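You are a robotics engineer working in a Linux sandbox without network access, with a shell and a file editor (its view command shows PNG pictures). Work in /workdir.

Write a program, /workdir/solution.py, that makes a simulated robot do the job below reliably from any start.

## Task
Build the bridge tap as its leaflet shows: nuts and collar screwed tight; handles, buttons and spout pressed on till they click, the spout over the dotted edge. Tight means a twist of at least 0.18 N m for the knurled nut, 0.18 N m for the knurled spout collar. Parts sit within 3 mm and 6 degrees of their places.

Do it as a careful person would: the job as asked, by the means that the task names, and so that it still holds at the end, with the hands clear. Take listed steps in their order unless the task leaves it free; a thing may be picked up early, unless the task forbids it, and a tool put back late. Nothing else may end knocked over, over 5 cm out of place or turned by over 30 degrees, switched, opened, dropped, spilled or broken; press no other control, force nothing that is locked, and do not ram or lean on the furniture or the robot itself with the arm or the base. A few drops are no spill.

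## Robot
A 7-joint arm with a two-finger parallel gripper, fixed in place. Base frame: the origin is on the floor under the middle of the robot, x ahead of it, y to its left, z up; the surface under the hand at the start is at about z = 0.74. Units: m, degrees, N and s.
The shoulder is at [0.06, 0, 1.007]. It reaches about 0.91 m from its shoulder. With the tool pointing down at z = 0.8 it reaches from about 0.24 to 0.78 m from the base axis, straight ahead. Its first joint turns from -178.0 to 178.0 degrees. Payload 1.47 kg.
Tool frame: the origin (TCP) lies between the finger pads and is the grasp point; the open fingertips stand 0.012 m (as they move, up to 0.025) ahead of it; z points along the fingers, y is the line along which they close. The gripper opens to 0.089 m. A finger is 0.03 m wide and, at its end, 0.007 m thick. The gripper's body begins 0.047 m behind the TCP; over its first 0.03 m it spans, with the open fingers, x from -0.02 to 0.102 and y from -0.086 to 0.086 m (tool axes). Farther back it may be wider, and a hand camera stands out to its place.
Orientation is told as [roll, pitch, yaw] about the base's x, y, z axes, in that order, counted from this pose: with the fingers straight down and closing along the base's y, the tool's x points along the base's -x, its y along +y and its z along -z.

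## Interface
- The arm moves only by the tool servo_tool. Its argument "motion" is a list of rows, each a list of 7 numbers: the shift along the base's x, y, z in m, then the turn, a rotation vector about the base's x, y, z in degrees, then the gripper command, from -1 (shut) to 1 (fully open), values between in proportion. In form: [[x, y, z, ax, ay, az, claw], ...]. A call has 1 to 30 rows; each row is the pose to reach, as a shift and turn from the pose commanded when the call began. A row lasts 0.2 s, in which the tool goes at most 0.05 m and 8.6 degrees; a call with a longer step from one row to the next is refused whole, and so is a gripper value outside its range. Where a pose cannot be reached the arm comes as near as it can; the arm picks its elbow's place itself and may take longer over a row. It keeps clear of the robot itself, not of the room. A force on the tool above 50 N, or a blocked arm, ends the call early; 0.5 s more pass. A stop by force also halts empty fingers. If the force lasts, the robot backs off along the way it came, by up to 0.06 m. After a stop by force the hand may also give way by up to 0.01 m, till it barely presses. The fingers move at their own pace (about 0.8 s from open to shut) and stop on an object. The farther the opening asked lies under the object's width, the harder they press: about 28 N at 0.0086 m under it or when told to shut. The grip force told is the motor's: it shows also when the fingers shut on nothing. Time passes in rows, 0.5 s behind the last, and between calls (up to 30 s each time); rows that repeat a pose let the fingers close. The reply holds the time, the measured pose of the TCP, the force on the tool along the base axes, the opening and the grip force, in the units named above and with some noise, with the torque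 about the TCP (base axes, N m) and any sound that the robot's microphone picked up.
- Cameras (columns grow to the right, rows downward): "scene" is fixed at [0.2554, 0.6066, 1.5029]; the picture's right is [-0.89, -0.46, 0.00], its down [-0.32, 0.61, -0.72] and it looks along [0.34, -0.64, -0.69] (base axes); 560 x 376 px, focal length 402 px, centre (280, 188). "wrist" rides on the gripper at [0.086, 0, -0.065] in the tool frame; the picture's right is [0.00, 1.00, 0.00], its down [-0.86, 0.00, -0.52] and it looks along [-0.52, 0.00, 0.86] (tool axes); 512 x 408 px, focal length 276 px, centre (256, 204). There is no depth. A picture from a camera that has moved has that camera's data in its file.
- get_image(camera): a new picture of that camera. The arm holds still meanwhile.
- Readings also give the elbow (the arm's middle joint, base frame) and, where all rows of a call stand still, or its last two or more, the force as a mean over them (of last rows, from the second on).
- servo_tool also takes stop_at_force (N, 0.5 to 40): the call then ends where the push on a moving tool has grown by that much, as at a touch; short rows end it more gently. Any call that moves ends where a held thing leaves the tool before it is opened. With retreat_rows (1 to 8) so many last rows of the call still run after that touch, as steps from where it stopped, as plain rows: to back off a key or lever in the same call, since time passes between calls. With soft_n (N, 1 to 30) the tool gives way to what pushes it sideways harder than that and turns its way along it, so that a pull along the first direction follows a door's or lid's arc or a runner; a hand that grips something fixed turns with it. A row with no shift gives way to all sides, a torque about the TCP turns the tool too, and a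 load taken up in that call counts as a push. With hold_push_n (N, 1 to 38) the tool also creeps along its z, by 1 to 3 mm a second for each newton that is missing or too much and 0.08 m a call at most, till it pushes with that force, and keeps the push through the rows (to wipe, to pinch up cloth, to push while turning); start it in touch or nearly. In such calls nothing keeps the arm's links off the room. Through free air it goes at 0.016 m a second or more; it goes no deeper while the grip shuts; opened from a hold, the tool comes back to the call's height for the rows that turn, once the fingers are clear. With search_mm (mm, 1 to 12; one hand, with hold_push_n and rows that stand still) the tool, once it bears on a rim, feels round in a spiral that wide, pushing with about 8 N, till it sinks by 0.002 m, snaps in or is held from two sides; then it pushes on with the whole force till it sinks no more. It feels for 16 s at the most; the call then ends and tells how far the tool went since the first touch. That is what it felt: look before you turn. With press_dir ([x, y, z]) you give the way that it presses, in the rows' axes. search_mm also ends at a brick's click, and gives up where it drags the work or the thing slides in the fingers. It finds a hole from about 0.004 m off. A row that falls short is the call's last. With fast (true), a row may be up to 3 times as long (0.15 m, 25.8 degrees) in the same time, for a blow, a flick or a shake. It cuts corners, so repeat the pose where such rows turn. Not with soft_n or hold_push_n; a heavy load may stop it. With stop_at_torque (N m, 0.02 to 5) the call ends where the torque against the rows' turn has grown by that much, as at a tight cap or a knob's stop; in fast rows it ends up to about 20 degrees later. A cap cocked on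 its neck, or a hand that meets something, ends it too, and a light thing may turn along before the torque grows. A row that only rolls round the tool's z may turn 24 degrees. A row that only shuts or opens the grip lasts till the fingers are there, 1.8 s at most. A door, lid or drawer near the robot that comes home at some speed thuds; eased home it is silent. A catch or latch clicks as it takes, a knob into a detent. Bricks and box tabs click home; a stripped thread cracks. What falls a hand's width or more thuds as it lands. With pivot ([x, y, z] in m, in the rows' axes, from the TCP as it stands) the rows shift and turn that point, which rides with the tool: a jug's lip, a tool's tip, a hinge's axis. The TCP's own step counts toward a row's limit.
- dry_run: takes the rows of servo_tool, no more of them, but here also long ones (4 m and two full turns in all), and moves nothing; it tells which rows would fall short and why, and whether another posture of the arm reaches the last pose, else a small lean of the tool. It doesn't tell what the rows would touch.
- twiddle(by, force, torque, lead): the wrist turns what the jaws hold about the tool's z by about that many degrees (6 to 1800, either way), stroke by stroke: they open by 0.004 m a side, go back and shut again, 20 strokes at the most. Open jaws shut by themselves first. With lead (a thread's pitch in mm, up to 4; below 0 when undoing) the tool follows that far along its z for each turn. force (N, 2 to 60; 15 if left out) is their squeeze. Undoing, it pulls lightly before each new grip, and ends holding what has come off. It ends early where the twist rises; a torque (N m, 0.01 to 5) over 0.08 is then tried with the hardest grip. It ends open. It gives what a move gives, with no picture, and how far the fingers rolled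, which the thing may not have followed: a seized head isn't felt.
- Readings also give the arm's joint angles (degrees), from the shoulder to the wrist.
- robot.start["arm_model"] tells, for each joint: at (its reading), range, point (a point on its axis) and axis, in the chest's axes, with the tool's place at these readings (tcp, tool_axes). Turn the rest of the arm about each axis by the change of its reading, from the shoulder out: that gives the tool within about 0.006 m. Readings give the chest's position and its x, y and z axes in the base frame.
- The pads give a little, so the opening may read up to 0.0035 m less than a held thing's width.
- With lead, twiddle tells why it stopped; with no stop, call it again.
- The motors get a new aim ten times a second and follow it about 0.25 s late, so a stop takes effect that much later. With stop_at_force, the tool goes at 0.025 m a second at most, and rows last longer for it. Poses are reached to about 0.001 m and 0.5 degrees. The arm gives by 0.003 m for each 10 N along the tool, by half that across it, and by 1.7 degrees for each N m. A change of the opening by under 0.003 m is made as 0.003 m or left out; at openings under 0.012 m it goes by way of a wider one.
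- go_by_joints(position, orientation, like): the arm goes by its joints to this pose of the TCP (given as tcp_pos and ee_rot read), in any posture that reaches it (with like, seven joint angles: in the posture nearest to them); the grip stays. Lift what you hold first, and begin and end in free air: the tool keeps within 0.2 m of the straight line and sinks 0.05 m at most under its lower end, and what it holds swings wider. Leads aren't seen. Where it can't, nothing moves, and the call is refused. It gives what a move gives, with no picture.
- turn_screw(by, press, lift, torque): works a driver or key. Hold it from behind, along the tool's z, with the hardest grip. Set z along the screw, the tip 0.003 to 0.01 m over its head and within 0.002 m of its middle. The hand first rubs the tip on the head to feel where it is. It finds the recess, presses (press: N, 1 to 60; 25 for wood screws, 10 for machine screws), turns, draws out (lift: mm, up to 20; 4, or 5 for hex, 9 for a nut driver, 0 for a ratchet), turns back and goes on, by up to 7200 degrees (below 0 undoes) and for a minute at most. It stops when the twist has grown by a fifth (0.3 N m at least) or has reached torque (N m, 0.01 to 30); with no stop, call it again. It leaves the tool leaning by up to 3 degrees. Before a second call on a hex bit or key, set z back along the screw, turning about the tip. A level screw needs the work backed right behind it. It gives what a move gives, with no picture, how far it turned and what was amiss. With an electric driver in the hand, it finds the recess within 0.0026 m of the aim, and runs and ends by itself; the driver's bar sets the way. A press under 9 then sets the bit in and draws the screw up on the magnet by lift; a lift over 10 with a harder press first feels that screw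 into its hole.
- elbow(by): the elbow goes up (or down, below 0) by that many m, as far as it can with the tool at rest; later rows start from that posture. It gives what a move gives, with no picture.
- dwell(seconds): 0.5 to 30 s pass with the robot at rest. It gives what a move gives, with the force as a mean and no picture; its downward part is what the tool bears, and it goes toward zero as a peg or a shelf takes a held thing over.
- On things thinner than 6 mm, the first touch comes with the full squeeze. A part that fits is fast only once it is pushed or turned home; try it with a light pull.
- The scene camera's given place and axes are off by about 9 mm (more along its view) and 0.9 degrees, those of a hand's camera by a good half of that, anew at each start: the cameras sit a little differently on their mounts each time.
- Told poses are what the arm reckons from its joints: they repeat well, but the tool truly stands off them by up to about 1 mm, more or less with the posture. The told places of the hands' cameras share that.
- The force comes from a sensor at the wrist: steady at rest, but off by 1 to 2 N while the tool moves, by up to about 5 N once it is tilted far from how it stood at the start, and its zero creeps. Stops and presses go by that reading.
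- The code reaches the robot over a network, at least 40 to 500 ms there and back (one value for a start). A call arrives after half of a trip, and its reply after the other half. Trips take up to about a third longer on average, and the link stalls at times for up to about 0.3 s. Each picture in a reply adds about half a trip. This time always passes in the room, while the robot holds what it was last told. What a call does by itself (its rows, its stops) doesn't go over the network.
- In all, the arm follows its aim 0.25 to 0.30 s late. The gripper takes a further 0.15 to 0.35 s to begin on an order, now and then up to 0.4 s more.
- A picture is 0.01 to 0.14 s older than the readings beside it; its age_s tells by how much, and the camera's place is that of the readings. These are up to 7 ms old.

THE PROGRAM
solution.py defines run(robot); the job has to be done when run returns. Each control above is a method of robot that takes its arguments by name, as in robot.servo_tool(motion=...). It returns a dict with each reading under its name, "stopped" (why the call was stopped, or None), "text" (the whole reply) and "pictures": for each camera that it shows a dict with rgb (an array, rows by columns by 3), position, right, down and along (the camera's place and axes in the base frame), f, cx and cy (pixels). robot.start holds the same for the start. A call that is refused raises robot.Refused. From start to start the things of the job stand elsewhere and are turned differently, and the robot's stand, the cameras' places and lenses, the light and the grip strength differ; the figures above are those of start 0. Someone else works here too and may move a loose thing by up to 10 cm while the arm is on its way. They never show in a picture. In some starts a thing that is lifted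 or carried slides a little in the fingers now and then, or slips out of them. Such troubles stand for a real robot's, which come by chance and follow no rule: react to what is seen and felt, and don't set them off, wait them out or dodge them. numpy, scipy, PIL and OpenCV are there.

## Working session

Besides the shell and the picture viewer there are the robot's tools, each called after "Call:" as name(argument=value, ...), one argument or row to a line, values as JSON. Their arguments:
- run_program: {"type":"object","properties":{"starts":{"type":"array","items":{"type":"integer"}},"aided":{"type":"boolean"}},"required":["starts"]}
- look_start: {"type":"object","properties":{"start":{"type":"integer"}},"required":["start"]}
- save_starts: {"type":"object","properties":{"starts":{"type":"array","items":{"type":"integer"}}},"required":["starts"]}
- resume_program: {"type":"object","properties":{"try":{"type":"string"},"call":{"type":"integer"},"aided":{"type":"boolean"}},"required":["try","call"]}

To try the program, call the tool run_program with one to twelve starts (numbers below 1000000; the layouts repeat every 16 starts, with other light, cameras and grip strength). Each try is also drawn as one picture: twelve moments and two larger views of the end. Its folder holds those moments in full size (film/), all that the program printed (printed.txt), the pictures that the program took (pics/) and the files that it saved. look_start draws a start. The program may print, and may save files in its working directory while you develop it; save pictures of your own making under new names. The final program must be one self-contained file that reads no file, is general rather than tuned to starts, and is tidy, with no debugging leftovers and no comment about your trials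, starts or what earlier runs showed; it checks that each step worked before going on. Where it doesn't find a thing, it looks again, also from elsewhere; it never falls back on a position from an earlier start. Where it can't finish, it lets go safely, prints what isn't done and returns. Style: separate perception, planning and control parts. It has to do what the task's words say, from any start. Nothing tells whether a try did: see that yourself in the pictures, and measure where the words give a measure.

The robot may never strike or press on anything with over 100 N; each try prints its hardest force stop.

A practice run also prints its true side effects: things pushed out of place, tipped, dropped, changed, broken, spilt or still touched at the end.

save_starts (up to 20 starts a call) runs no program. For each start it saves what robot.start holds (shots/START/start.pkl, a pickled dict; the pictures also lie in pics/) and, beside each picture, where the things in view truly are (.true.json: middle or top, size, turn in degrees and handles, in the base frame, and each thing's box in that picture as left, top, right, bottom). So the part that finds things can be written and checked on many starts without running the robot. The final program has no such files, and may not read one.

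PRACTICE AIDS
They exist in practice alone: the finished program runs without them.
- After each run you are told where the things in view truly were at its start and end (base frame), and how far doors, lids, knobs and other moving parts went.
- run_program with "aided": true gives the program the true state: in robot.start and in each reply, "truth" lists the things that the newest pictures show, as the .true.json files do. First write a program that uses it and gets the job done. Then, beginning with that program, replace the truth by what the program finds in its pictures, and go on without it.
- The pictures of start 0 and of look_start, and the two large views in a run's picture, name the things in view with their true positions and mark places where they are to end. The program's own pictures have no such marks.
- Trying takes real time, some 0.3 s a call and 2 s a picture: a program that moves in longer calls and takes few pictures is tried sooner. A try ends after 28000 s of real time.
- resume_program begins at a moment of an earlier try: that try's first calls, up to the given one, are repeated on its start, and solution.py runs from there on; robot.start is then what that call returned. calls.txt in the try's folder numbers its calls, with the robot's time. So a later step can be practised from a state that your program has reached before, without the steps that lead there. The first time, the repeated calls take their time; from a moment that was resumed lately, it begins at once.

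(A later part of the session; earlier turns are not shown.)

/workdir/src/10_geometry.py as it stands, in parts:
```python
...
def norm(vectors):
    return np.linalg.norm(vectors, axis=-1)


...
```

Call:
run_program(
  starts=[35,36,39,42],
  aided=true,
)

```text
start 35: the program ran to its end; ended at 275 s after 218 calls; force stops 0; side effects: none; picture: runs/016_start35/film.png
truly, at the start (base frame, m): valve seat middle [0.575, 0.159, 0.757], turned 147.0 degrees; red tap cartridge middle [0.735, -0.084, 0.779], turned 119.0 degrees; valve shroud middle [0.525, -0.138, 0.765], turned -104.0 degrees; valve seat middle [0.687, -0.345, 0.757], turned -177.0 degrees; blue tap cartridge middle [0.47, 0.127, 0.752], turned 90.0 degrees; valve shroud middle [0.564, -0.229, 0.765], turned 149.0 degrees; spout bush middle [0.785, 0.208, 0.746], turned 34.0 degrees; knurled nut middle [0.507, 0.249, 0.755], turned -79.0 degrees; cross handle middle [0.651, 0.183, 0.766], turned -15.0 degrees; red index button middle [0.593, -0.417, 0.76], turned 92.0 degrees; knurled nut middle [0.509, -0.398, 0.756], turned -51.0 degrees; cross handle middle [0.585, -0.308, 0.766], turned 76.0 degrees; blue index button middle [0.66, 0.285, 0.76], turned -90.0 degrees; knurled spout collar middle [0.576, 0.345, 0.757], turned -4.0 degrees; swan neck spout middle [0.728, -0.315, 0.863], turned 0.0 degrees; tap body middle [0.64, -0.05, 0.814], turned -90.0 degrees
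truly, at the end (base frame, m): valve seat middle [0.575, 0.159, 0.757], turned 147.0 degrees; red tap cartridge middle [0.735, -0.084, 0.779], turned 119.0 degrees; valve shroud middle [0.525, -0.138, 0.765], turned -104.0 degrees; valve seat middle [0.687, -0.345, 0.757], turned -177.0 degrees; blue tap cartridge middle [0.47, 0.127, 0.752], turned 90.0 degrees; valve shroud middle [0.564, -0.229, 0.765], turned 149.0 degrees; spout bush middle [0.785, 0.208, 0.746], turned 34.0 degrees; knurled nut middle [0.507, 0.249, 0.755], turned -79.0 degrees; cross handle middle [0.651, 0.183, 0.766], turned -15.0 degrees; red index button middle [0.593, -0.417, 0.76], turned 92.0 degrees; knurled nut middle [0.509, -0.398, 0.756], turned -51.0 degrees; cross handle middle [0.656, -0.238, 0.766], turned 77.0 degrees; blue index button middle [0.66, 0.285, 0.76], turned -90.0 degrees; knurled spout collar middle [0.576, 0.345, 0.757], turned -4.0 degrees; swan neck spout middle [0.728, -0.315, 0.863], turned 0.0 degrees; tap body middle [0.64, -0.05, 0.814], turned -90.0 degrees

start 36: the program ran to its end; ended at 259 s after 207 calls; force stops 0; side effects: none; picture: runs/016_start36/film.png
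truly, at the start (base frame, m): valve seat middle [0.656, 0.022, 0.757], turned 91.0 degrees; red tap cartridge middle [0.754, -0.218, 0.779], turned 99.0 degrees; valve shroud middle [0.522, -0.097, 0.765], turned -89.0 degrees; valve seat middle [0.571, -0.415, 0.757], turned -34.0 degrees; blue tap cartridge middle [0.609, 0.062, 0.779], turned -90.0 degrees; valve shroud middle [0.63, -0.316, 0.765], turned 85.0 degrees; spout bush middle [0.714, 0.063, 0.758], turned 115.0 degrees; knurled nut middle [0.528, 0.174, 0.758], turned 105.0 degrees; cross handle middle [0.536, 0.024, 0.766], turned -19.0 degrees; red index button middle [0.527, -0.266, 0.76], turned -59.0 degrees; knurled nut middle [0.54, -0.516, 0.758], turned -67.0 degrees; cross handle middle [0.782, -0.291, 0.757], turned 53.0 degrees; blue index button middle [0.611, 0.259, 0.748], turned 87.0 degrees; knurled spout collar middle [0.725, 0.125, 0.762], turned -90.0 degrees; swan neck spout middle [0.728, -0.415, 0.863], turned 0.0 degrees
truly, at the end (base frame, m): red tap cartridge middle [0.754, -0.218, 0.779], turned 99.0 degrees; valve shroud middle [0.522, -0.097, 0.765], turned -89.0 degrees; valve seat middle [0.571, -0.415, 0.757], turned -34.0 degrees; blue tap cartridge middle [0.609, 0.062, 0.779], turned -90.0 degrees; valve shroud middle [0.63, -0.316, 0.765], turned 85.0 degrees; knurled nut middle [0.528, 0.174, 0.758], turned 105.0 degrees; cross handle middle [0.536, 0.024, 0.766], turned -19.0 degrees; red index button middle [0.527, -0.266, 0.76], turned -59.0 degrees; knurled nut middle [0.54, -0.516, 0.758], turned -67.0 degrees; cross handle middle [0.782, -0.291, 0.757], turned 53.0 degrees; blue index button middle [0.611, 0.259, 0.748], turned 87.0 degrees; swan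 neck spout middle [0.728, -0.415, 0.863], turned 0.0 degrees; tap body middle [0.64, -0.15, 0.814], turned -90.0 degrees; tap kit board middle [0.64, -0.15, 0.808], turned -90.0 degrees; blue t-shirt middle [0.918, -0.623, 0.784], its own corners (two of the hem, then the upper outer ends) [[1.012, -0.615, 0.743], [0.907, -0.642, 0.742], [0.999, -0.494, 0.752], [0.987, -0.683, 0.741]], the middle of its top edge [0.808, -0.591, 0.744], 12% lying open; tap leaflet middle [0.934, -0.199, 0.873], turned -89.0 degrees

start 39: the program ran to its end; ended at 375 s after 212 calls; force stops 0; side effects: none; picture: runs/016_start39/film.png
truly, at the start (base frame, m): valve seat middle [0.476, -0.268, 0.757], turned 83.0 degrees; red tap cartridge middle [0.273, -0.605, 0.779], turned 24.0 degrees; valve shroud middle [0.537, -0.346, 0.765], turned -72.0 degrees; valve seat middle [0.34, -0.63, 0.757], turned -39.0 degrees; blue tap cartridge middle [0.655, -0.132, 0.752], turned 136.0 degrees; valve shroud middle [0.559, -0.521, 0.765], turned -34.0 degrees; spout bush middle [0.575, -0.452, 0.758], turned -110.0 degrees; knurled nut middle [0.584, -0.209, 0.758], turned 135.0 degrees; cross handle middle [0.608, -0.304, 0.766], turned -135.0 degrees; red index button middle [0.232, -0.447, 0.748], turned -166.0 degrees; knurled nut middle [0.13, -0.732, 0.756], turned 109.0 degrees; cross handle middle [0.233, -0.679, 0.766], turned -135.0 degrees; blue index button middle [0.525, -0.138, 0.748], turned -11.0 degrees; knurled spout collar middle [0.672, -0.354, 0.762], turned -135.0 degrees; swan neck spout middle [0.292, -0.738, 0.863], turned -45.0 degrees
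truly, at the end (base frame, m): valve seat middle [0.476, -0.268, 0.757], turned 83.0 degrees; red tap cartridge middle [0.273, -0.605, 0.779], turned 24.0 degrees; valve shroud middle [0.537, -0.346, 0.765], turned -72.0 degrees; valve seat middle [0.34, -0.63, 0.757], turned -39.0 degrees; blue tap cartridge middle [0.655, -0.132, 0.752], turned 136.0 degrees; valve shroud middle [0.559, -0.521, 0.765], turned -34.0 degrees; spout bush middle [0.575, -0.452, 0.758], turned -110.0 degrees; knurled nut middle [0.584, -0.209, 0.758], turned 135.0 degrees; cross handle middle [0.651, -0.275, 0.766], turned -134.0 degrees; red index button middle [0.232, -0.447, 0.748], turned -166.0 degrees; knurled nut middle [0.13, -0.732, 0.756], turned 109.0 degrees; cross handle middle [0.233, -0.679, 0.766], turned -135.0 degrees; blue index button middle [0.525, -0.138, 0.748], turned -11.0 degrees; knurled spout collar middle [0.672, -0.354, 0.762], turned -135.0 degrees; swan neck spout middle [0.292, -0.738, 0.863], turned -45.0 degrees; tap body middle [0.417, -0.488, 0.814], turned -135.0 degrees

start 42: the program ran to its end; ended at 253 s after 210 calls; force stops 0; side effects: none; picture: runs/016_start42/film.png
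truly, at the start (base frame, m): valve seat middle [0.548, -0.073, 0.757], turned 24.0 degrees; red tap cartridge middle [0.619, 0.408, 0.779], turned -13.0 degrees; valve shroud middle [0.708, 0.138, 0.765], turned -88.0 degrees; valve seat middle [0.505, 0.348, 0.757], turned 129.0 degrees; blue tap cartridge middle [0.782, 0.042, 0.752], turned 92.0 degrees; valve shroud middle [0.691, 0.387, 0.765], turned 107.0 degrees; spout bush middle [0.499, -0.025, 0.758], turned -137.0 degrees; knurled nut middle [0.742, -0.126, 0.755], turned -79.0 degrees; cross handle middle [0.654, -0.061, 0.766], turned -84.0 degrees; red index button middle [0.561, 0.519, 0.76], turned -119.0 degrees; knurled nut middle [0.719, 0.547, 0.758], turned -151.0 degrees; cross handle middle [0.605, 0.465, 0.766], turned 90.0 degrees; blue index button middle [0.741, -0.179, 0.748], turned -23.0 degrees; knurled spout collar middle [0.603, -0.13, 0.762], turned 120.0 degrees; swan neck spout middle [0.522, 0.465, 0.863], turned 180.0 degrees; tap leaflet middle [0.344, 0.293, 0.873], turned 87.0 degrees
truly, at the end (base frame, m): valve seat middle [0.548, -0.073, 0.757], turned 24.0 degrees; red tap cartridge middle [0.619, 0.408, 0.779], turned -13.0 degrees; valve shroud middle [0.708, 0.138, 0.765], turned -88.0 degrees; valve seat middle [0.505, 0.348, 0.757], turned 129.0 degrees; blue tap cartridge middle [0.782, 0.042, 0.752], turned 92.0 degrees; valve shroud middle [0.691, 0.387, 0.765], turned 107.0 degrees; spout bush middle [0.499, -0.025, 0.758], turned -137.0 degrees; knurled nut middle [0.742, -0.126, 0.755], turned -79.0 degrees; cross handle middle [0.654, -0.061, 0.766], turned -84.0 degrees; red index button middle [0.561, 0.519, 0.76], turned -119.0 degrees; knurled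 nut middle [0.719, 0.547, 0.758], turned -151.0 degrees; cross handle middle [0.605, 0.465, 0.766], turned 90.0 degrees; blue index button middle [0.741, -0.179, 0.748], turned -23.0 degrees; knurled spout collar middle [0.603, -0.13, 0.762], turned 120.0 degrees; swan neck spout middle [0.522, 0.465, 0.863], turned 180.0 degrees; tap leaflet middle [0.344, 0.293, 0.873], turned 87.0 degrees
```

```bash
cd /workdir; grep -H "no view\|no route" runs/01[6-9]*/log.txt; tail -qn1 runs/01[6-9]*/log.txt
```

```text
spout d 0.24 slant 62 tilt 30 2 cpu 0.05 move 2.4 pic 0.5 t 274 [ 0.2 -0.5  0.  -0.   0.2 -0. ] dq 0.4
spout d 0.24 slant 62 tilt 30 2 cpu 0.04 move 2.0 pic 0.4 t 259 [-0.3 -0.5  0.1 -0.1 -0.  -0.1] dq 1.2
spout d 0.24 slant 62 tilt 30 2 cpu 0.05 move 3.7 pic 0.8 t 374 [-0.1 -0.7  0.8  0.1  0.2  0.1] dq 3.5
spout d 0.24 slant 47 tilt 15 3 cpu 0.11 move 3.4 pic 0.6 t 252 [ 0.3 -0.1 -0.2  0.   0.2  0. ] dq 3.5
```

Call:
run_program(
  starts=[33,34,37,38,40,41,43,44,45,46,47],
  aided=true,
)

```text
start 33: the program ran to its end; ended at 283 s after 195 calls; force stops 0; side effects: none; picture: runs/017_start33/film.png
truly, at the start (base frame, m): valve seat middle [0.546, -0.067, 0.757], turned 135.0 degrees; red tap cartridge middle [0.801, -0.084, 0.76], turned -45.0 degrees; valve shroud middle [0.502, 0.252, 0.761], turned 147.0 degrees; valve seat middle [0.739, -0.002, 0.757], turned -97.0 degrees; blue tap cartridge middle [0.674, 0.223, 0.779], turned -4.0 degrees; valve shroud middle [0.567, -0.321, 0.765], turned 23.0 degrees; spout bush middle [0.762, 0.099, 0.758], turned -126.0 degrees; knurled nut middle [0.518, 0.047, 0.758], turned 59.0 degrees; cross handle middle [0.644, 0.31, 0.766], turned -142.0 degrees; red index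 button middle [0.686, -0.41, 0.76], turned -68.0 degrees; knurled nut middle [0.568, -0.403, 0.758], turned 93.0 degrees; cross handle middle [0.606, -0.242, 0.766], turned 64.0 degrees; blue index button middle [0.517, 0.108, 0.76], turned -165.0 degrees; knurled spout collar middle [0.725, 0.225, 0.762], turned -90.0 degrees; swan neck spout middle [0.728, -0.315, 0.863], turned 0.0 degrees
truly, at the end (base frame, m): valve seat middle [0.546, -0.067, 0.757], turned 135.0 degrees; red tap cartridge middle [0.801, -0.084, 0.76], turned -45.0 degrees; blue tap cartridge middle [0.674, 0.223, 0.779], turned -4.0 degrees; valve shroud middle [0.567, -0.321, 0.765], turned 23.0 degrees; cross handle middle [0.644, 0.31, 0.766], turned -142.0 degrees; red index button middle [0.686, -0.41, 0.76], turned -68.0 degrees; knurled nut middle [0.568, -0.403, 0.758], turned 93.0 degrees; cross handle middle [0.606, -0.242, 0.766], turned 64.0 degrees; knurled spout collar middle [0.725, 0.225, 0.762], turned -90.0 degrees; swan neck spout middle [0.728, -0.315, 0.863], turned 0.0 degrees; tap body middle [0.64, -0.05, 0.814], turned -90.0 degrees; tap kit board middle [0.64, -0.05, 0.808], turned -90.0 degrees; tap leaflet middle [0.913, -0.048, 0.873], turned -93.0 degrees; blue t-shirt middle [0.918, -0.523, 0.784], its own corners (two of the hem, then the upper outer ends) [[1.012, -0.515, 0.743], [0.907, -0.542, 0.742], [0.999, -0.394, 0.752], [0.987, -0.583, 0.741]], the middle of its top edge [0.808, -0.491, 0.744], 12% lying open

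start 34: the program ran to its end; ended at 210 s after 170 calls; force stops 0; side effects: none; picture: runs/017_start34/film.png
truly, at the start (base frame, m): valve seat middle [0.597, 0.212, 0.757], turned -136.0 degrees; red tap cartridge middle [0.579, -0.286, 0.779], turned 89.0 degrees; valve shroud middle [0.624, 0.13, 0.765], turned -162.0 degrees; valve seat middle [0.597, -0.222, 0.757], turned 11.0 degrees; blue tap cartridge middle [0.519, 0.242, 0.779], turned -178.0 degrees; valve shroud middle [0.734, -0.059, 0.765], turned -180.0 degrees; spout bush middle [0.788, 0.125, 0.746], turned -120.0 degrees; knurled nut middle [0.566, 0.305, 0.758], turned -5.0 degrees; cross handle middle [0.646, 0.279, 0.766], turned 145.0 degrees; red index button middle [0.524, -0.34, 0.76], turned -29.0 degrees; knurled nut middle [0.533, -0.032, 0.758], turned 142.0 degrees; cross handle middle [0.645, -0.315, 0.766], turned -90.0 degrees; blue index button middle [0.518, 0.107, 0.76], turned -29.0 degrees; knurled spout collar middle [0.528, 0.177, 0.762], turned 130.0 degrees; swan neck spout middle [0.728, -0.315, 0.863], turned 0.0 degrees; tap body middle [0.64, -0.05, 0.814], turned -90.0 degrees
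truly, at the end (base frame, m): valve seat middle [0.597, 0.212, 0.757], turned -136.0 degrees; red tap cartridge middle [0.579, -0.286, 0.779], turned 89.0 degrees; valve shroud middle [0.624, 0.13, 0.765], turned -162.0 degrees; valve seat middle [0.597, -0.222, 0.757], turned 11.0 degrees; blue tap cartridge middle [0.519, 0.242, 0.779], turned -178.0 degrees; valve shroud middle [0.734, -0.059, 0.765], turned -180.0 degrees; spout bush middle [0.788, 0.125, 0.746], turned -120.0 degrees; knurled nut middle [0.566, 0.305, 0.758], turned -5.0 degrees; cross handle middle [0.646, 0.279, 0.766], turned 145.0 degrees; red index button middle [0.524, -0.34, 0.76], turned -29.0 degrees; knurled nut middle [0.533, -0.032, 0.758], turned 142.0 degrees; cross handle middle [0.645, -0.315, 0.766], turned -90.0 degrees; blue index button middle [0.518, 0.107, 0.76], turned -29.0 degrees; knurled spout collar middle [0.528, 0.177, 0.762], turned 130.0 degrees; swan neck spout middle [0.728, -0.315, 0.863], turned 0.0 degrees; tap body middle [0.64, -0.05, 0.814], turned -90.0 degrees

start 37: the program ran to its end; ended at 305 s after 203 calls; force stops 0; side effects: none; picture: runs/017_start37/film.png
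truly, at the start (base frame, m): valve seat middle [0.555, -0.039, 0.757], turned -94.0 degrees; red tap cartridge middle [0.555, -0.426, 0.779], turned -120.0 degrees; valve shroud middle [0.503, -0.101, 0.762], turned -40.0 degrees; valve seat middle [0.556, -0.208, 0.757], turned -179.0 degrees; blue tap cartridge middle [0.644, -0.059, 0.779], turned -111.0 degrees; valve shroud middle [0.763, -0.399, 0.765], turned 11.0 degrees; spout bush middle [0.736, -0.109, 0.758], turned 46.0 degrees; knurled nut middle [0.587, 0.101, 0.758], turned -128.0 degrees; cross handle middle [0.645, 0.015, 0.766], turned -90.0 degrees; red index button middle [0.524, -0.353, 0.76], turned 89.0 degrees; knurled nut middle [0.52, -0.571, 0.758], turned 167.0 degrees; cross handle middle [0.665, -0.491, 0.766], turned 115.0 degrees; blue index button middle [0.66, 0.085, 0.76], turned -90.0 degrees; knurled spout collar middle [0.725, 0.025, 0.762], turned -90.0 degrees; swan neck spout middle [0.728, -0.515, 0.863], turned 0.0 degrees
truly, at the end (base frame, m): valve seat middle [0.555, -0.039, 0.757], turned -94.0 degrees; red tap cartridge middle [0.555, -0.426, 0.779], turned -120.0 degrees; valve shroud middle [0.503, -0.101, 0.762], turned -40.0 degrees; valve seat middle [0.556, -0.208, 0.757], turned -179.0 degrees; blue tap cartridge middle [0.644, -0.059, 0.779], turned -111.0 degrees; valve shroud middle [0.763, -0.399, 0.765], turned 11.0 degrees; knurled nut middle [0.587, 0.101, 0.758], turned -128.0 degrees; cross handle middle [0.645, 0.015, 0.766], turned -90.0 degrees; red index button middle [0.524, -0.353, 0.76], turned 89.0 degrees; knurled nut middle [0.52, -0.571, 0.758], turned 167.0 degrees; cross handle middle [0.665, -0.491, 0.766], turned 115.0 degrees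; swan neck spout middle [0.728, -0.515, 0.863], turned 0.0 degrees; tap body middle [0.64, -0.25, 0.814], turned -90.0 degrees; tap kit board middle [0.64, -0.25, 0.808], turned -90.0 degrees; tap leaflet middle [0.928, -0.309, 0.873], turned -92.0 degrees; blue t-shirt middle [0.918, -0.723, 0.784], its own corners (two of the hem, then the upper outer ends) [[1.012, -0.715, 0.743], [0.907, -0.742, 0.742], [0.999, -0.594, 0.752], [0.987, -0.783, 0.741]], the middle of its top edge [0.808, -0.691, 0.744], 12% lying open

start 38: the program ran to its end; ended at 268 s after 214 calls; force stops 0; side effects: none; picture: runs/017_start38/film.png
truly, at the start (base frame, m): valve seat middle [0.682, 0.141, 0.757], turned -106.0 degrees; red tap cartridge middle [0.566, -0.268, 0.779], turned -157.0 degrees; valve shroud middle [0.529, 0.05, 0.765], turned 45.0 degrees; valve seat middle [0.724, -0.066, 0.757], turned -9.0 degrees; blue tap cartridge middle [0.518, 0.178, 0.779], turned 134.0 degrees; valve shroud middle [0.789, -0.111, 0.753], turned 5.0 degrees; spout bush middle [0.738, 0.206, 0.758], turned 135.0 degrees; knurled nut middle [0.509, 0.269, 0.756], turned -8.0 degrees; cross handle middle [0.516, -0.054, 0.766], turned -69.0 degrees; red index button middle [0.544, -0.378, 0.76], turned -36.0 degrees; knurled nut middle [0.604, -0.425, 0.756], turned -44.0 degrees; cross handle middle [0.645, -0.315, 0.766], turned -90.0 degrees; blue index button middle [0.605, 0.114, 0.76], turned -71.0 degrees; knurled spout collar middle [0.639, 0.332, 0.757], turned -133.0 degrees; swan neck spout middle [0.728, -0.315, 0.863], turned 0.0 degrees
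truly, at the end (base frame, m): valve seat middle [0.682, 0.141, 0.757], turned -106.0 degrees; red tap cartridge middle [0.566, -0.268, 0.779], turned -157.0 degrees; valve shroud middle [0.529, 0.05, 0.765], turned 45.0 degrees; valve seat middle [0.724, -0.066, 0.757], turned -9.0 degrees; blue tap cartridge middle [0.518, 0.178, 0.779], turned 134.0 degrees; valve shroud middle [0.801, -0.046, 0.753], turned 5.0 degrees; spout bush middle [0.738, 0.206, 0.758], turned 135.0 degrees; knurled nut middle [0.509, 0.269, 0.756], turned -8.0 degrees; cross handle middle [0.516, -0.054, 0.766], turned -69.0 degrees; red index button middle [0.544, -0.378, 0.76], turned -36.0 degrees; knurled nut middle [0.604, -0.425, 0.756], turned -44.0 degrees; cross handle middle [0.645, -0.315, 0.766], turned -90.0 degrees; blue index button middle [0.605, 0.114, 0.76], turned -71.0 degrees; knurled spout collar middle [0.639, 0.332, 0.757], turned -133.0 degrees; swan neck spout middle [0.728, -0.315, 0.863], turned 0.0 degrees; tap body middle [0.64, -0.05, 0.814], turned -90.0 degrees

start 40: the program ran to its end; ended at 299 s after 213 calls; force stops 0; side effects: none; picture: runs/017_start40/film.png
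truly, at the start (base frame, m): valve seat middle [0.539, 0.153, 0.757], turned -138.0 degrees; red tap cartridge middle [0.668, -0.194, 0.779], turned -65.0 degrees; valve shroud middle [0.645, 0.185, 0.765], turned -90.0 degrees; valve seat middle [0.797, -0.059, 0.745], turned -43.0 degrees; blue tap cartridge middle [0.54, 0.247, 0.779], turned -120.0 degrees; valve shroud middle [0.782, -0.276, 0.76], turned 77.0 degrees; spout bush middle [0.735, 0.113, 0.758], turned -43.0 degrees; knurled nut middle [0.61, 0.258, 0.758], turned 100.0 degrees; cross handle middle [0.534, 0.005, 0.766], turned -122.0 degrees; red index button middle [0.535, -0.184, 0.76], turned -56.0 degrees; knurled nut middle [0.52, -0.12, 0.758], turned -28.0 degrees; cross handle middle [0.647, -0.28, 0.766], turned -99.0 degrees; blue index button middle [0.675, 0.255, 0.76], turned -107.0 degrees; knurled spout collar middle [0.725, 0.275, 0.762], turned -90.0 degrees; swan neck spout middle [0.728, -0.265, 0.863], turned 0.0 degrees
truly, at the end (base frame, m): valve seat middle [0.539, 0.153, 0.757], turned -138.0 degrees; red tap cartridge middle [0.668, -0.194, 0.779], turned -65.0 degrees; valve shroud middle [0.645, 0.185, 0.765], turned -90.0 degrees; valve seat middle [0.797, -0.059, 0.745], turned -43.0 degrees; blue tap cartridge middle [0.54, 0.247, 0.779], turned -120.0 degrees; valve shroud middle [0.782, -0.276, 0.76], turned 77.0 degrees; spout bush middle [0.735, 0.113, 0.758], turned -43.0 degrees; knurled nut middle [0.61, 0.258, 0.758], turned 100.0 degrees; cross handle middle [0.534, 0.005, 0.766], turned -122.0 degrees; red index button middle [0.535, -0.184, 0.76], turned -56.0 degrees; knurled nut middle [0.52, -0.12, 0.758], turned -28.0 degrees; cross handle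 middle [0.647, -0.28, 0.766], turned -99.0 degrees; blue index button middle [0.675, 0.255, 0.76], turned -107.0 degrees; knurled spout collar middle [0.725, 0.275, 0.762], turned -90.0 degrees; swan neck spout middle [0.728, -0.265, 0.863], turned 0.0 degrees; tap body middle [0.64, 0.0, 0.814], turned -90.0 degrees

start 41: the program ran to its end; ended at 234 s after 196 calls; force stops 0; side effects: none; picture: runs/017_start41/film.png
truly, at the start (base frame, m): valve seat middle [0.521, -0.116, 0.757], turned 119.0 degrees; red tap cartridge middle [0.551, -0.3, 0.779], turned 171.0 degrees; valve shroud middle [0.5, 0.24, 0.761], turned -100.0 degrees; valve seat middle [0.565, -0.18, 0.757], turned -90.0 degrees; blue tap cartridge middle [0.54, 0.027, 0.779], turned 99.0 degrees; valve shroud middle [0.748, -0.101, 0.765], turned -178.0 degrees; spout bush middle [0.797, 0.121, 0.746], turned -130.0 degrees; knurled nut middle [0.665, 0.26, 0.758], turned -52.0 degrees; cross handle middle [0.542, 0.119, 0.766], turned 7.0 degrees; red index button middle [0.437, -0.332, 0.749], turned 19.0 degrees; knurled nut middle [0.59, -0.35, 0.758], turned -14.0 degrees; cross handle middle [0.642, -0.197, 0.766], turned 33.0 degrees; blue index button middle [0.664, 0.191, 0.76], turned 123.0 degrees; knurled spout collar middle [0.594, 0.243, 0.762], turned -57.0 degrees; swan neck spout middle [0.728, -0.265, 0.863], turned 0.0 degrees; tap body middle [0.64, 0.0, 0.814], turned -90.0 degrees
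truly, at the end (base frame, m): valve seat middle [0.521, -0.116, 0.757], turned 119.0 degrees; red tap cartridge middle [0.551, -0.3, 0.779], turned 171.0 degrees; valve shroud middle [0.5, 0.24, 0.761], turned -100.0 degrees; valve seat middle [0.565, -0.18, 0.757], turned -90.0 degrees; blue tap cartridge middle [0.54, 0.027, 0.779], turned 99.0 degrees; valve shroud middle [0.748, -0.101, 0.765], turned -178.0 degrees; knurled nut middle [0.665, 0.26, 0.758], turned -52.0 degrees; cross handle middle [0.542, 0.119, 0.766], turned 7.0 degrees; red index button middle [0.437, -0.332, 0.749], turned 19.0 degrees; knurled nut middle [0.59, -0.35, 0.758], turned -14.0 degrees; cross handle middle [0.669, -0.254, 0.766], turned 31.0 degrees; blue index button middle [0.664, 0.191, 0.76], turned 123.0 degrees; knurled spout collar middle [0.594, 0.243, 0.762], turned -57.0 degrees; swan neck spout middle [0.728, -0.265, 0.863], turned 0.0 degrees; tap body middle [0.64, 0.0, 0.814], turned -90.0 degrees; tap kit board middle [0.64, 0.0, 0.808], turned -90.0 degrees

start 43: the program ran to its end; ended at 257 s after 219 calls; force stops 0; side effects: none; picture: runs/017_start43/film.png
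truly, at the start (base frame, m): valve seat middle [0.545, 0.087, 0.745], turned -157.0 degrees; red tap cartridge middle [0.636, -0.298, 0.779], turned -156.0 degrees; valve shroud middle [0.688, 0.073, 0.765], turned 20.0 degrees; valve seat middle [0.639, -0.256, 0.757], turned 175.0 degrees; blue tap cartridge middle [0.582, 0.262, 0.779], turned 153.0 degrees; valve shroud middle [0.839, -0.229, 0.753], turned 105.0 degrees; spout bush middle [0.75, 0.114, 0.758], turned 131.0 degrees; knurled nut middle [0.581, -0.071, 0.758], turned -165.0 degrees; cross handle middle [0.695, 0.165, 0.766], turned -90.0 degrees; red index button middle [0.585, -0.42, 0.76], turned 93.0 degrees; knurled nut middle [0.642, -0.479, 0.755], turned -138.0 degrees; cross handle middle [0.607, -0.362, 0.766], turned 1.0 degrees; blue index button middle [0.507, 0.156, 0.749], turned -96.0 degrees; knurled spout collar middle [0.554, 0.033, 0.758], turned -82.0 degrees; swan neck spout middle [0.778, -0.365, 0.863], turned 0.0 degrees
truly, at the end (base frame, m): valve seat middle [0.545, 0.087, 0.745], turned -157.0 degrees; red tap cartridge middle [0.636, -0.298, 0.779], turned -156.0 degrees; valve shroud middle [0.688, 0.073, 0.765], turned 20.0 degrees; valve seat middle [0.639, -0.256, 0.757], turned 175.0 degrees; blue tap cartridge middle [0.582, 0.262, 0.779], turned 153.0 degrees; valve shroud middle [0.839, -0.229, 0.753], turned 105.0 degrees; spout bush middle [0.75, 0.114, 0.758], turned 131.0 degrees; knurled nut middle [0.581, -0.071, 0.758], turned -165.0 degrees; cross handle middle [0.695, 0.165, 0.766], turned -90.0 degrees; red index button middle [0.585, -0.42, 0.76], turned 93.0 degrees; knurled nut middle [0.642, -0.479, 0.755], turned -138.0 degrees; cross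 handle middle [0.607, -0.362, 0.766], turned 1.0 degrees; blue index button middle [0.507, 0.156, 0.749], turned -96.0 degrees; knurled spout collar middle [0.554, 0.033, 0.758], turned -82.0 degrees; swan neck spout middle [0.778, -0.365, 0.863], turned 0.0 degrees; tap body middle [0.69, -0.1, 0.814], turned -90.0 degrees

start 44: the program ran to its end; ended at 256 s after 200 calls; force stops 0; side effects: none; picture: runs/017_start44/film.png
truly, at the start (base frame, m): valve seat middle [0.533, -0.023, 0.757], turned -6.0 degrees; red tap cartridge middle [0.743, -0.074, 0.779], turned -147.0 degrees; valve shroud middle [0.731, 0.226, 0.765], turned -8.0 degrees; valve seat middle [0.796, -0.033, 0.745], turned -43.0 degrees; blue tap cartridge middle [0.516, -0.076, 0.779], turned 4.0 degrees; valve shroud middle [0.809, -0.306, 0.753], turned -67.0 degrees; spout bush middle [0.754, 0.154, 0.758], turned 104.0 degrees; knurled nut middle [0.574, 0.245, 0.758], turned 27.0 degrees; cross handle middle [0.657, 0.314, 0.766], turned -60.0 degrees; red index button middle [0.599, -0.38, 0.76], turned 82.0 degrees; knurled nut middle [0.506, -0.205, 0.754], turned -103.0 degrees; cross handle middle [0.569, -0.291, 0.766], turned 31.0 degrees; blue index button middle [0.538, 0.087, 0.76], turned -52.0 degrees; knurled spout collar middle [0.551, 0.18, 0.762], turned -129.0 degrees; swan neck spout middle [0.728, -0.315, 0.863], turned 0.0 degrees
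truly, at the end (base frame, m): red tap cartridge middle [0.743, -0.074, 0.779], turned -147.0 degrees; valve shroud middle [0.731, 0.226, 0.765], turned -8.0 degrees; valve seat middle [0.796, -0.033, 0.745], turned -43.0 degrees; blue tap cartridge middle [0.516, -0.076, 0.779], turned 4.0 degrees; valve shroud middle [0.809, -0.306, 0.753], turned -67.0 degrees; cross handle middle [0.657, 0.314, 0.766], turned -60.0 degrees; red index button middle [0.599, -0.38, 0.76], turned 82.0 degrees; knurled nut middle [0.506, -0.205, 0.754], turned -103.0 degrees; cross handle middle [0.569, -0.291, 0.766], turned 31.0 degrees; swan neck spout middle [0.728, -0.315, 0.863], turned 0.0 degrees; tap body middle [0.64, -0.05, 0.814], turned -90.0 degrees; tap kit board middle [0.64, -0.05, 0.808], turned -90.0 degrees; blue t-shirt middle [0.918, -0.523, 0.784], its own corners (two of the hem, then the upper outer ends) [[1.012, -0.515, 0.743], [0.907, -0.542, 0.742], [0.999, -0.394, 0.752], [0.987, -0.583, 0.741]], the middle of its top edge [0.808, -0.491, 0.744], 12% lying open; tap leaflet middle [0.925, -0.001, 0.873], turned -90.0 degrees

start 45: the program ran to its end; ended at 234 s after 175 calls; force stops 0; side effects: none; picture: runs/017_start45/film.png
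truly, at the start (base frame, m): valve seat middle [0.617, 0.149, 0.757], turned -24.0 degrees; red tap cartridge middle [0.723, -0.224, 0.779], turned -156.0 degrees; valve shroud middle [0.668, 0.061, 0.765], turned 11.0 degrees; valve seat middle [0.632, -0.322, 0.757], turned 111.0 degrees; blue tap cartridge middle [0.54, -0.117, 0.779], turned 60.0 degrees; valve shroud middle [0.751, -0.301, 0.765], turned 30.0 degrees; spout bush middle [0.735, 0.1, 0.758], turned -49.0 degrees; knurled nut middle [0.507, 0.069, 0.755], turned 16.0 degrees; cross handle middle [0.522, 0.176, 0.766], turned -21.0 degrees; red index button middle [0.52, -0.375, 0.76], turned 51.0 degrees; knurled nut middle [0.549, -0.276, 0.758], turned 176.0 degrees; cross handle middle [0.584, -0.387, 0.766], turned -149.0 degrees; blue index button middle [0.571, 0.012, 0.76], turned -108.0 degrees; knurled spout collar middle [0.681, 0.123, 0.762], turned 171.0 degrees; swan neck spout middle [0.728, -0.415, 0.863], turned 0.0 degrees
truly, at the end (base frame, m): valve seat middle [0.617, 0.149, 0.757], turned -24.0 degrees; red tap cartridge middle [0.723, -0.224, 0.779], turned -156.0 degrees; valve shroud middle [0.668, 0.061, 0.765], turned 11.0 degrees; valve seat middle [0.669, -0.383, 0.757], turned 111.0 degrees; valve shroud middle [0.751, -0.301, 0.765], turned 30.0 degrees; spout bush middle [0.735, 0.1, 0.758], turned -49.0 degrees; knurled nut middle [0.507, 0.069, 0.755], turned 16.0 degrees; cross handle middle [0.522, 0.176, 0.766], turned -21.0 degrees; cross handle middle [0.584, -0.387, 0.766], turned -149.0 degrees; blue index button middle [0.571, 0.012, 0.76], turned -108.0 degrees; knurled spout collar middle [0.681, 0.123, 0.762], turned 171.0 degrees; swan neck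 spout middle [0.728, -0.415, 0.863], turned 0.0 degrees; tap body middle [0.64, -0.15, 0.814], turned -90.0 degrees; tap kit board middle [0.64, -0.15, 0.808], turned -90.0 degrees; tap leaflet middle [0.909, -0.211, 0.873], turned -86.0 degrees; blue t-shirt middle [0.918, -0.623, 0.784], its own corners (two of the hem, then the upper outer ends) [[1.012, -0.615, 0.743], [0.907, -0.642, 0.742], [0.999, -0.494, 0.752], [0.987, -0.683, 0.741]], the middle of its top edge [0.808, -0.591, 0.744], 12% lying open

start 46: the program ran to its end; ended at 273 s after 210 calls; force stops 0; side effects: none; picture: runs/017_start46/film.png
truly, at the start (base frame, m): valve seat middle [0.538, -0.082, 0.757], turned 180.0 degrees; red tap cartridge middle [0.639, -0.266, 0.779], turned -14.0 degrees; valve shroud middle [0.681, 0.136, 0.765], turned 179.0 degrees; valve seat middle [0.748, -0.076, 0.757], turned 91.0 degrees; blue tap cartridge middle [0.702, 0.221, 0.779], turned -19.0 degrees; valve shroud middle [0.774, -0.161, 0.763], turned 81.0 degrees; spout bush middle [0.76, 0.124, 0.758], turned 96.0 degrees; knurled nut middle [0.541, 0.324, 0.757], turned 175.0 degrees; cross handle middle [0.645, 0.215, 0.766], turned -90.0 degrees; red index button middle [0.66, -0.385, 0.76], turned -90.0 degrees; knurled nut middle [0.541, -0.352, 0.758], turned -51.0 degrees; cross handle middle [0.796, -0.313, 0.754], turned -86.0 degrees; blue index button middle [0.599, 0.275, 0.76], turned 38.0 degrees; knurled spout collar middle [0.532, 0.263, 0.762], turned -5.0 degrees; swan neck spout middle [0.728, -0.315, 0.863], turned 0.0 degrees
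truly, at the end (base frame, m): valve seat middle [0.538, -0.082, 0.757], turned 180.0 degrees; red tap cartridge middle [0.639, -0.266, 0.779], turned -14.0 degrees; valve shroud middle [0.681, 0.136, 0.765], turned 179.0 degrees; valve seat middle [0.748, -0.076, 0.757], turned 91.0 degrees; blue tap cartridge middle [0.702, 0.221, 0.779], turned -19.0 degrees; valve shroud middle [0.774, -0.161, 0.763], turned 81.0 degrees; spout bush middle [0.76, 0.124, 0.758], turned 96.0 degrees; knurled nut middle [0.541, 0.324, 0.757], turned 175.0 degrees; cross handle middle [0.645, 0.215, 0.766], turned -90.0 degrees; red index button middle [0.66, -0.385, 0.76], turned -90.0 degrees; knurled nut middle [0.541, -0.352, 0.758], turned -51.0 degrees; cross handle middle [0.796, -0.313, 0.754], turned -86.0 degrees; blue index button middle [0.599, 0.275, 0.76], turned 38.0 degrees; knurled spout collar middle [0.532, 0.263, 0.762], turned -5.0 degrees; swan neck spout middle [0.728, -0.315, 0.863], turned 0.0 degrees; tap body middle [0.64, -0.05, 0.814], turned -90.0 degrees

start 47: the program ran to its end; ended at 358 s after 220 calls; force stops 0; side effects: none; picture: runs/017_start47/film.png
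truly, at the start (base frame, m): valve seat middle [0.67, 0.236, 0.757], turned 114.0 degrees; red tap cartridge middle [0.789, -0.194, 0.767], turned -142.0 degrees; valve shroud middle [0.506, 0.055, 0.763], turned 23.0 degrees; valve seat middle [0.557, -0.011, 0.757], turned -108.0 degrees; blue tap cartridge middle [0.524, 0.184, 0.779], turned -95.0 degrees; valve shroud middle [0.738, 0.006, 0.765], turned 63.0 degrees; spout bush middle [0.774, 0.29, 0.752], turned -162.0 degrees; knurled nut middle [0.556, 0.397, 0.758], turned 39.0 degrees; cross handle middle [0.645, 0.315, 0.766], turned -90.0 degrees; red index button middle [0.686, -0.274, 0.76], turned 112.0 degrees; knurled nut middle [0.568, -0.316, 0.758], turned -78.0 degrees; cross handle middle [0.608, -0.244, 0.766], turned 152.0 degrees; blue index button middle [0.488, 0.295, 0.748], turned 151.0 degrees; knurled spout collar middle [0.63, 0.389, 0.762], turned -151.0 degrees; swan neck spout middle [0.728, -0.215, 0.863], turned 0.0 degrees
truly, at the end (base frame, m): red tap cartridge middle [0.789, -0.194, 0.767], turned -142.0 degrees; valve shroud middle [0.506, 0.055, 0.763], turned 23.0 degrees; valve seat middle [0.557, -0.011, 0.757], turned -108.0 degrees; valve shroud middle [0.738, 0.006, 0.765], turned 63.0 degrees; spout bush middle [0.774, 0.29, 0.752], turned -162.0 degrees; red index button middle [0.686, -0.274, 0.76], turned 112.0 degrees; knurled nut middle [0.568, -0.316, 0.758], turned -78.0 degrees; cross handle middle [0.608, -0.244, 0.766], turned 152.0 degrees; knurled spout collar middle [0.63, 0.389, 0.762], turned -151.0 degrees; swan neck spout middle [0.728, -0.215, 0.863], turned 0.0 degrees; tap body middle [0.64, 0.05, 0.814], turned -90.0 degrees; tap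 kit board middle [0.64, 0.05, 0.808], turned -90.0 degrees; tap leaflet middle [0.916, 0.117, 0.873], turned -91.0 degrees; blue t-shirt middle [0.918, -0.423, 0.784], its own corners (two of the hem, then the upper outer ends) [[1.012, -0.415, 0.743], [0.907, -0.442, 0.742], [0.999, -0.294, 0.752], [0.987, -0.483, 0.741]], the middle of its top edge [0.808, -0.391, 0.744], 12% lying open
```

```bash
cd /workdir; grep -H "no view\|no route" runs/017*/log.txt; du -sh runs; df -h . | tail -1
```

```text
1.2G	runs
/dev/vda        252G  2.5G   79G   4% /
```

```bash
cd /workdir
cat > dev/data.py <<'E'
import glob,pickle,numpy as np,cv2
def load(l): return pickle.load(open(glob.glob(f'/workdir/runs/01[5-7]_start{32+l}/data.pkl')[0],'rb'))
def sheet(ims,cols,path='/workdir/v/a.png',gamma=1):
    h=max(i.shape[0] for i in ims); w=max(i.shape[1] for i in ims); ims=[np.pad(i,((0,h-i.shape[0]),(0,w-i.shape[1]),(0,0))) for i in ims]
    ims+= [ims[0]*0]*(-len(ims)%cols)
    im=np.vstack([np.hstack(ims[i:i+cols]) for i in range(0,len(ims),cols)])
    cv2.imwrite(path,(255*(im[...,::-1]/255.)**gamma).astype('u1'))
E
python3 - <<'E'
import sys; sys.path.insert(0,'dev')
from data import *
d=load(5); sheet([s['rgb'] for s in d['shots'] if s['tag']=='cal'][1:7],3)
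E
```

```text
(no output)
```

View /workdir/v/a.png

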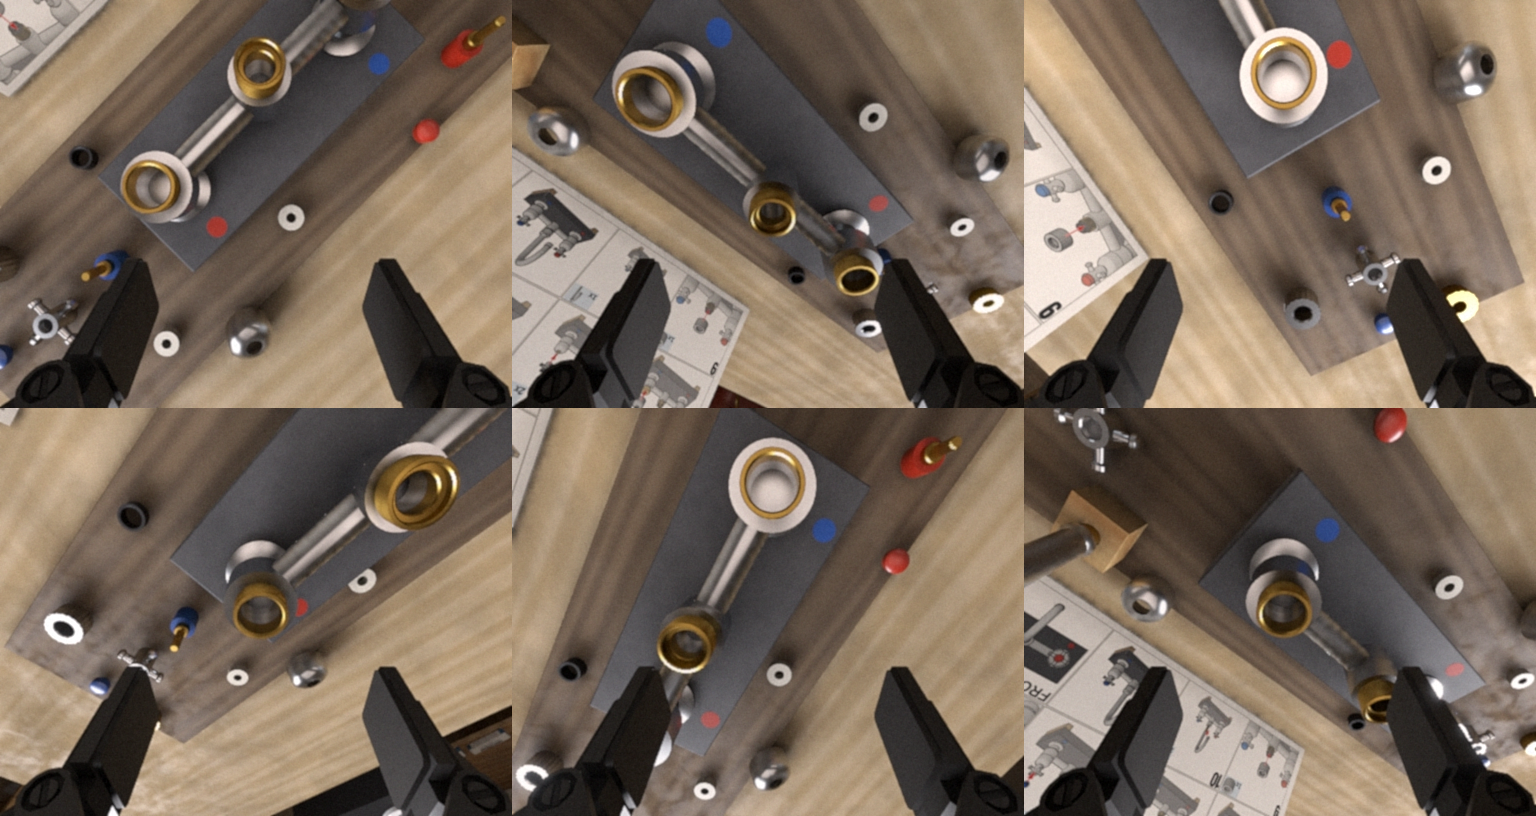

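```bash
cd /workdir; cat >> dev/data.py <<'E'
def crop(s,c,half=.034,n=240,corr=np.eye(4)):
    C=np.eye(4); C[:3,:3]=np.c_[s['right'],s['down'],s['along']]; C[:3,3]=s['position']; C=C@corr
    z=np.array(c)-C[:3,3]; z/=np.linalg.norm(z); x=np.cross(z,[0,0,1.]); x/=np.linalg.norm(x); y=np.cross(z,x)
    a,b=np.meshgrid(np.linspace(-half,half,n),np.linspace(-half,half,n)); P=(np.array(c)+a[...,None]*x+b[...,None]*y-C[:3,3])@C[:3,:3]
    return cv2.remap(s['rgb'],(P[...,0]/P[...,2]*s['f']+255.5).astype('f4'),(P[...,1]/P[...,2]*s['f']+203.5).astype('f4'),cv2.INTER_CUBIC)
E
python3 - <<'E'
import sys; sys.path.insert(0,'dev')
from data import *
ims=[]
for l,names in((3,['blue tap','collar']),(4,['handle','blue index']),(9,['red index','shroud']),(15,['bush','shroud']),(6,['nut','collar'])):
    d=load(l)
    for n in names:
        i=max([i for i,t in enumerate(d['parts']) if n in t['name']],key=lambda i:d['parts'][i]['tilt'])
        ims+=[crop(s,d['parts'][i]['centre'],n=260) for s in d['shots'] if s['tag'].startswith(f'close {i} ')]
sheet(ims,6,gamma=.75)
E
```

```text
(no output)
```

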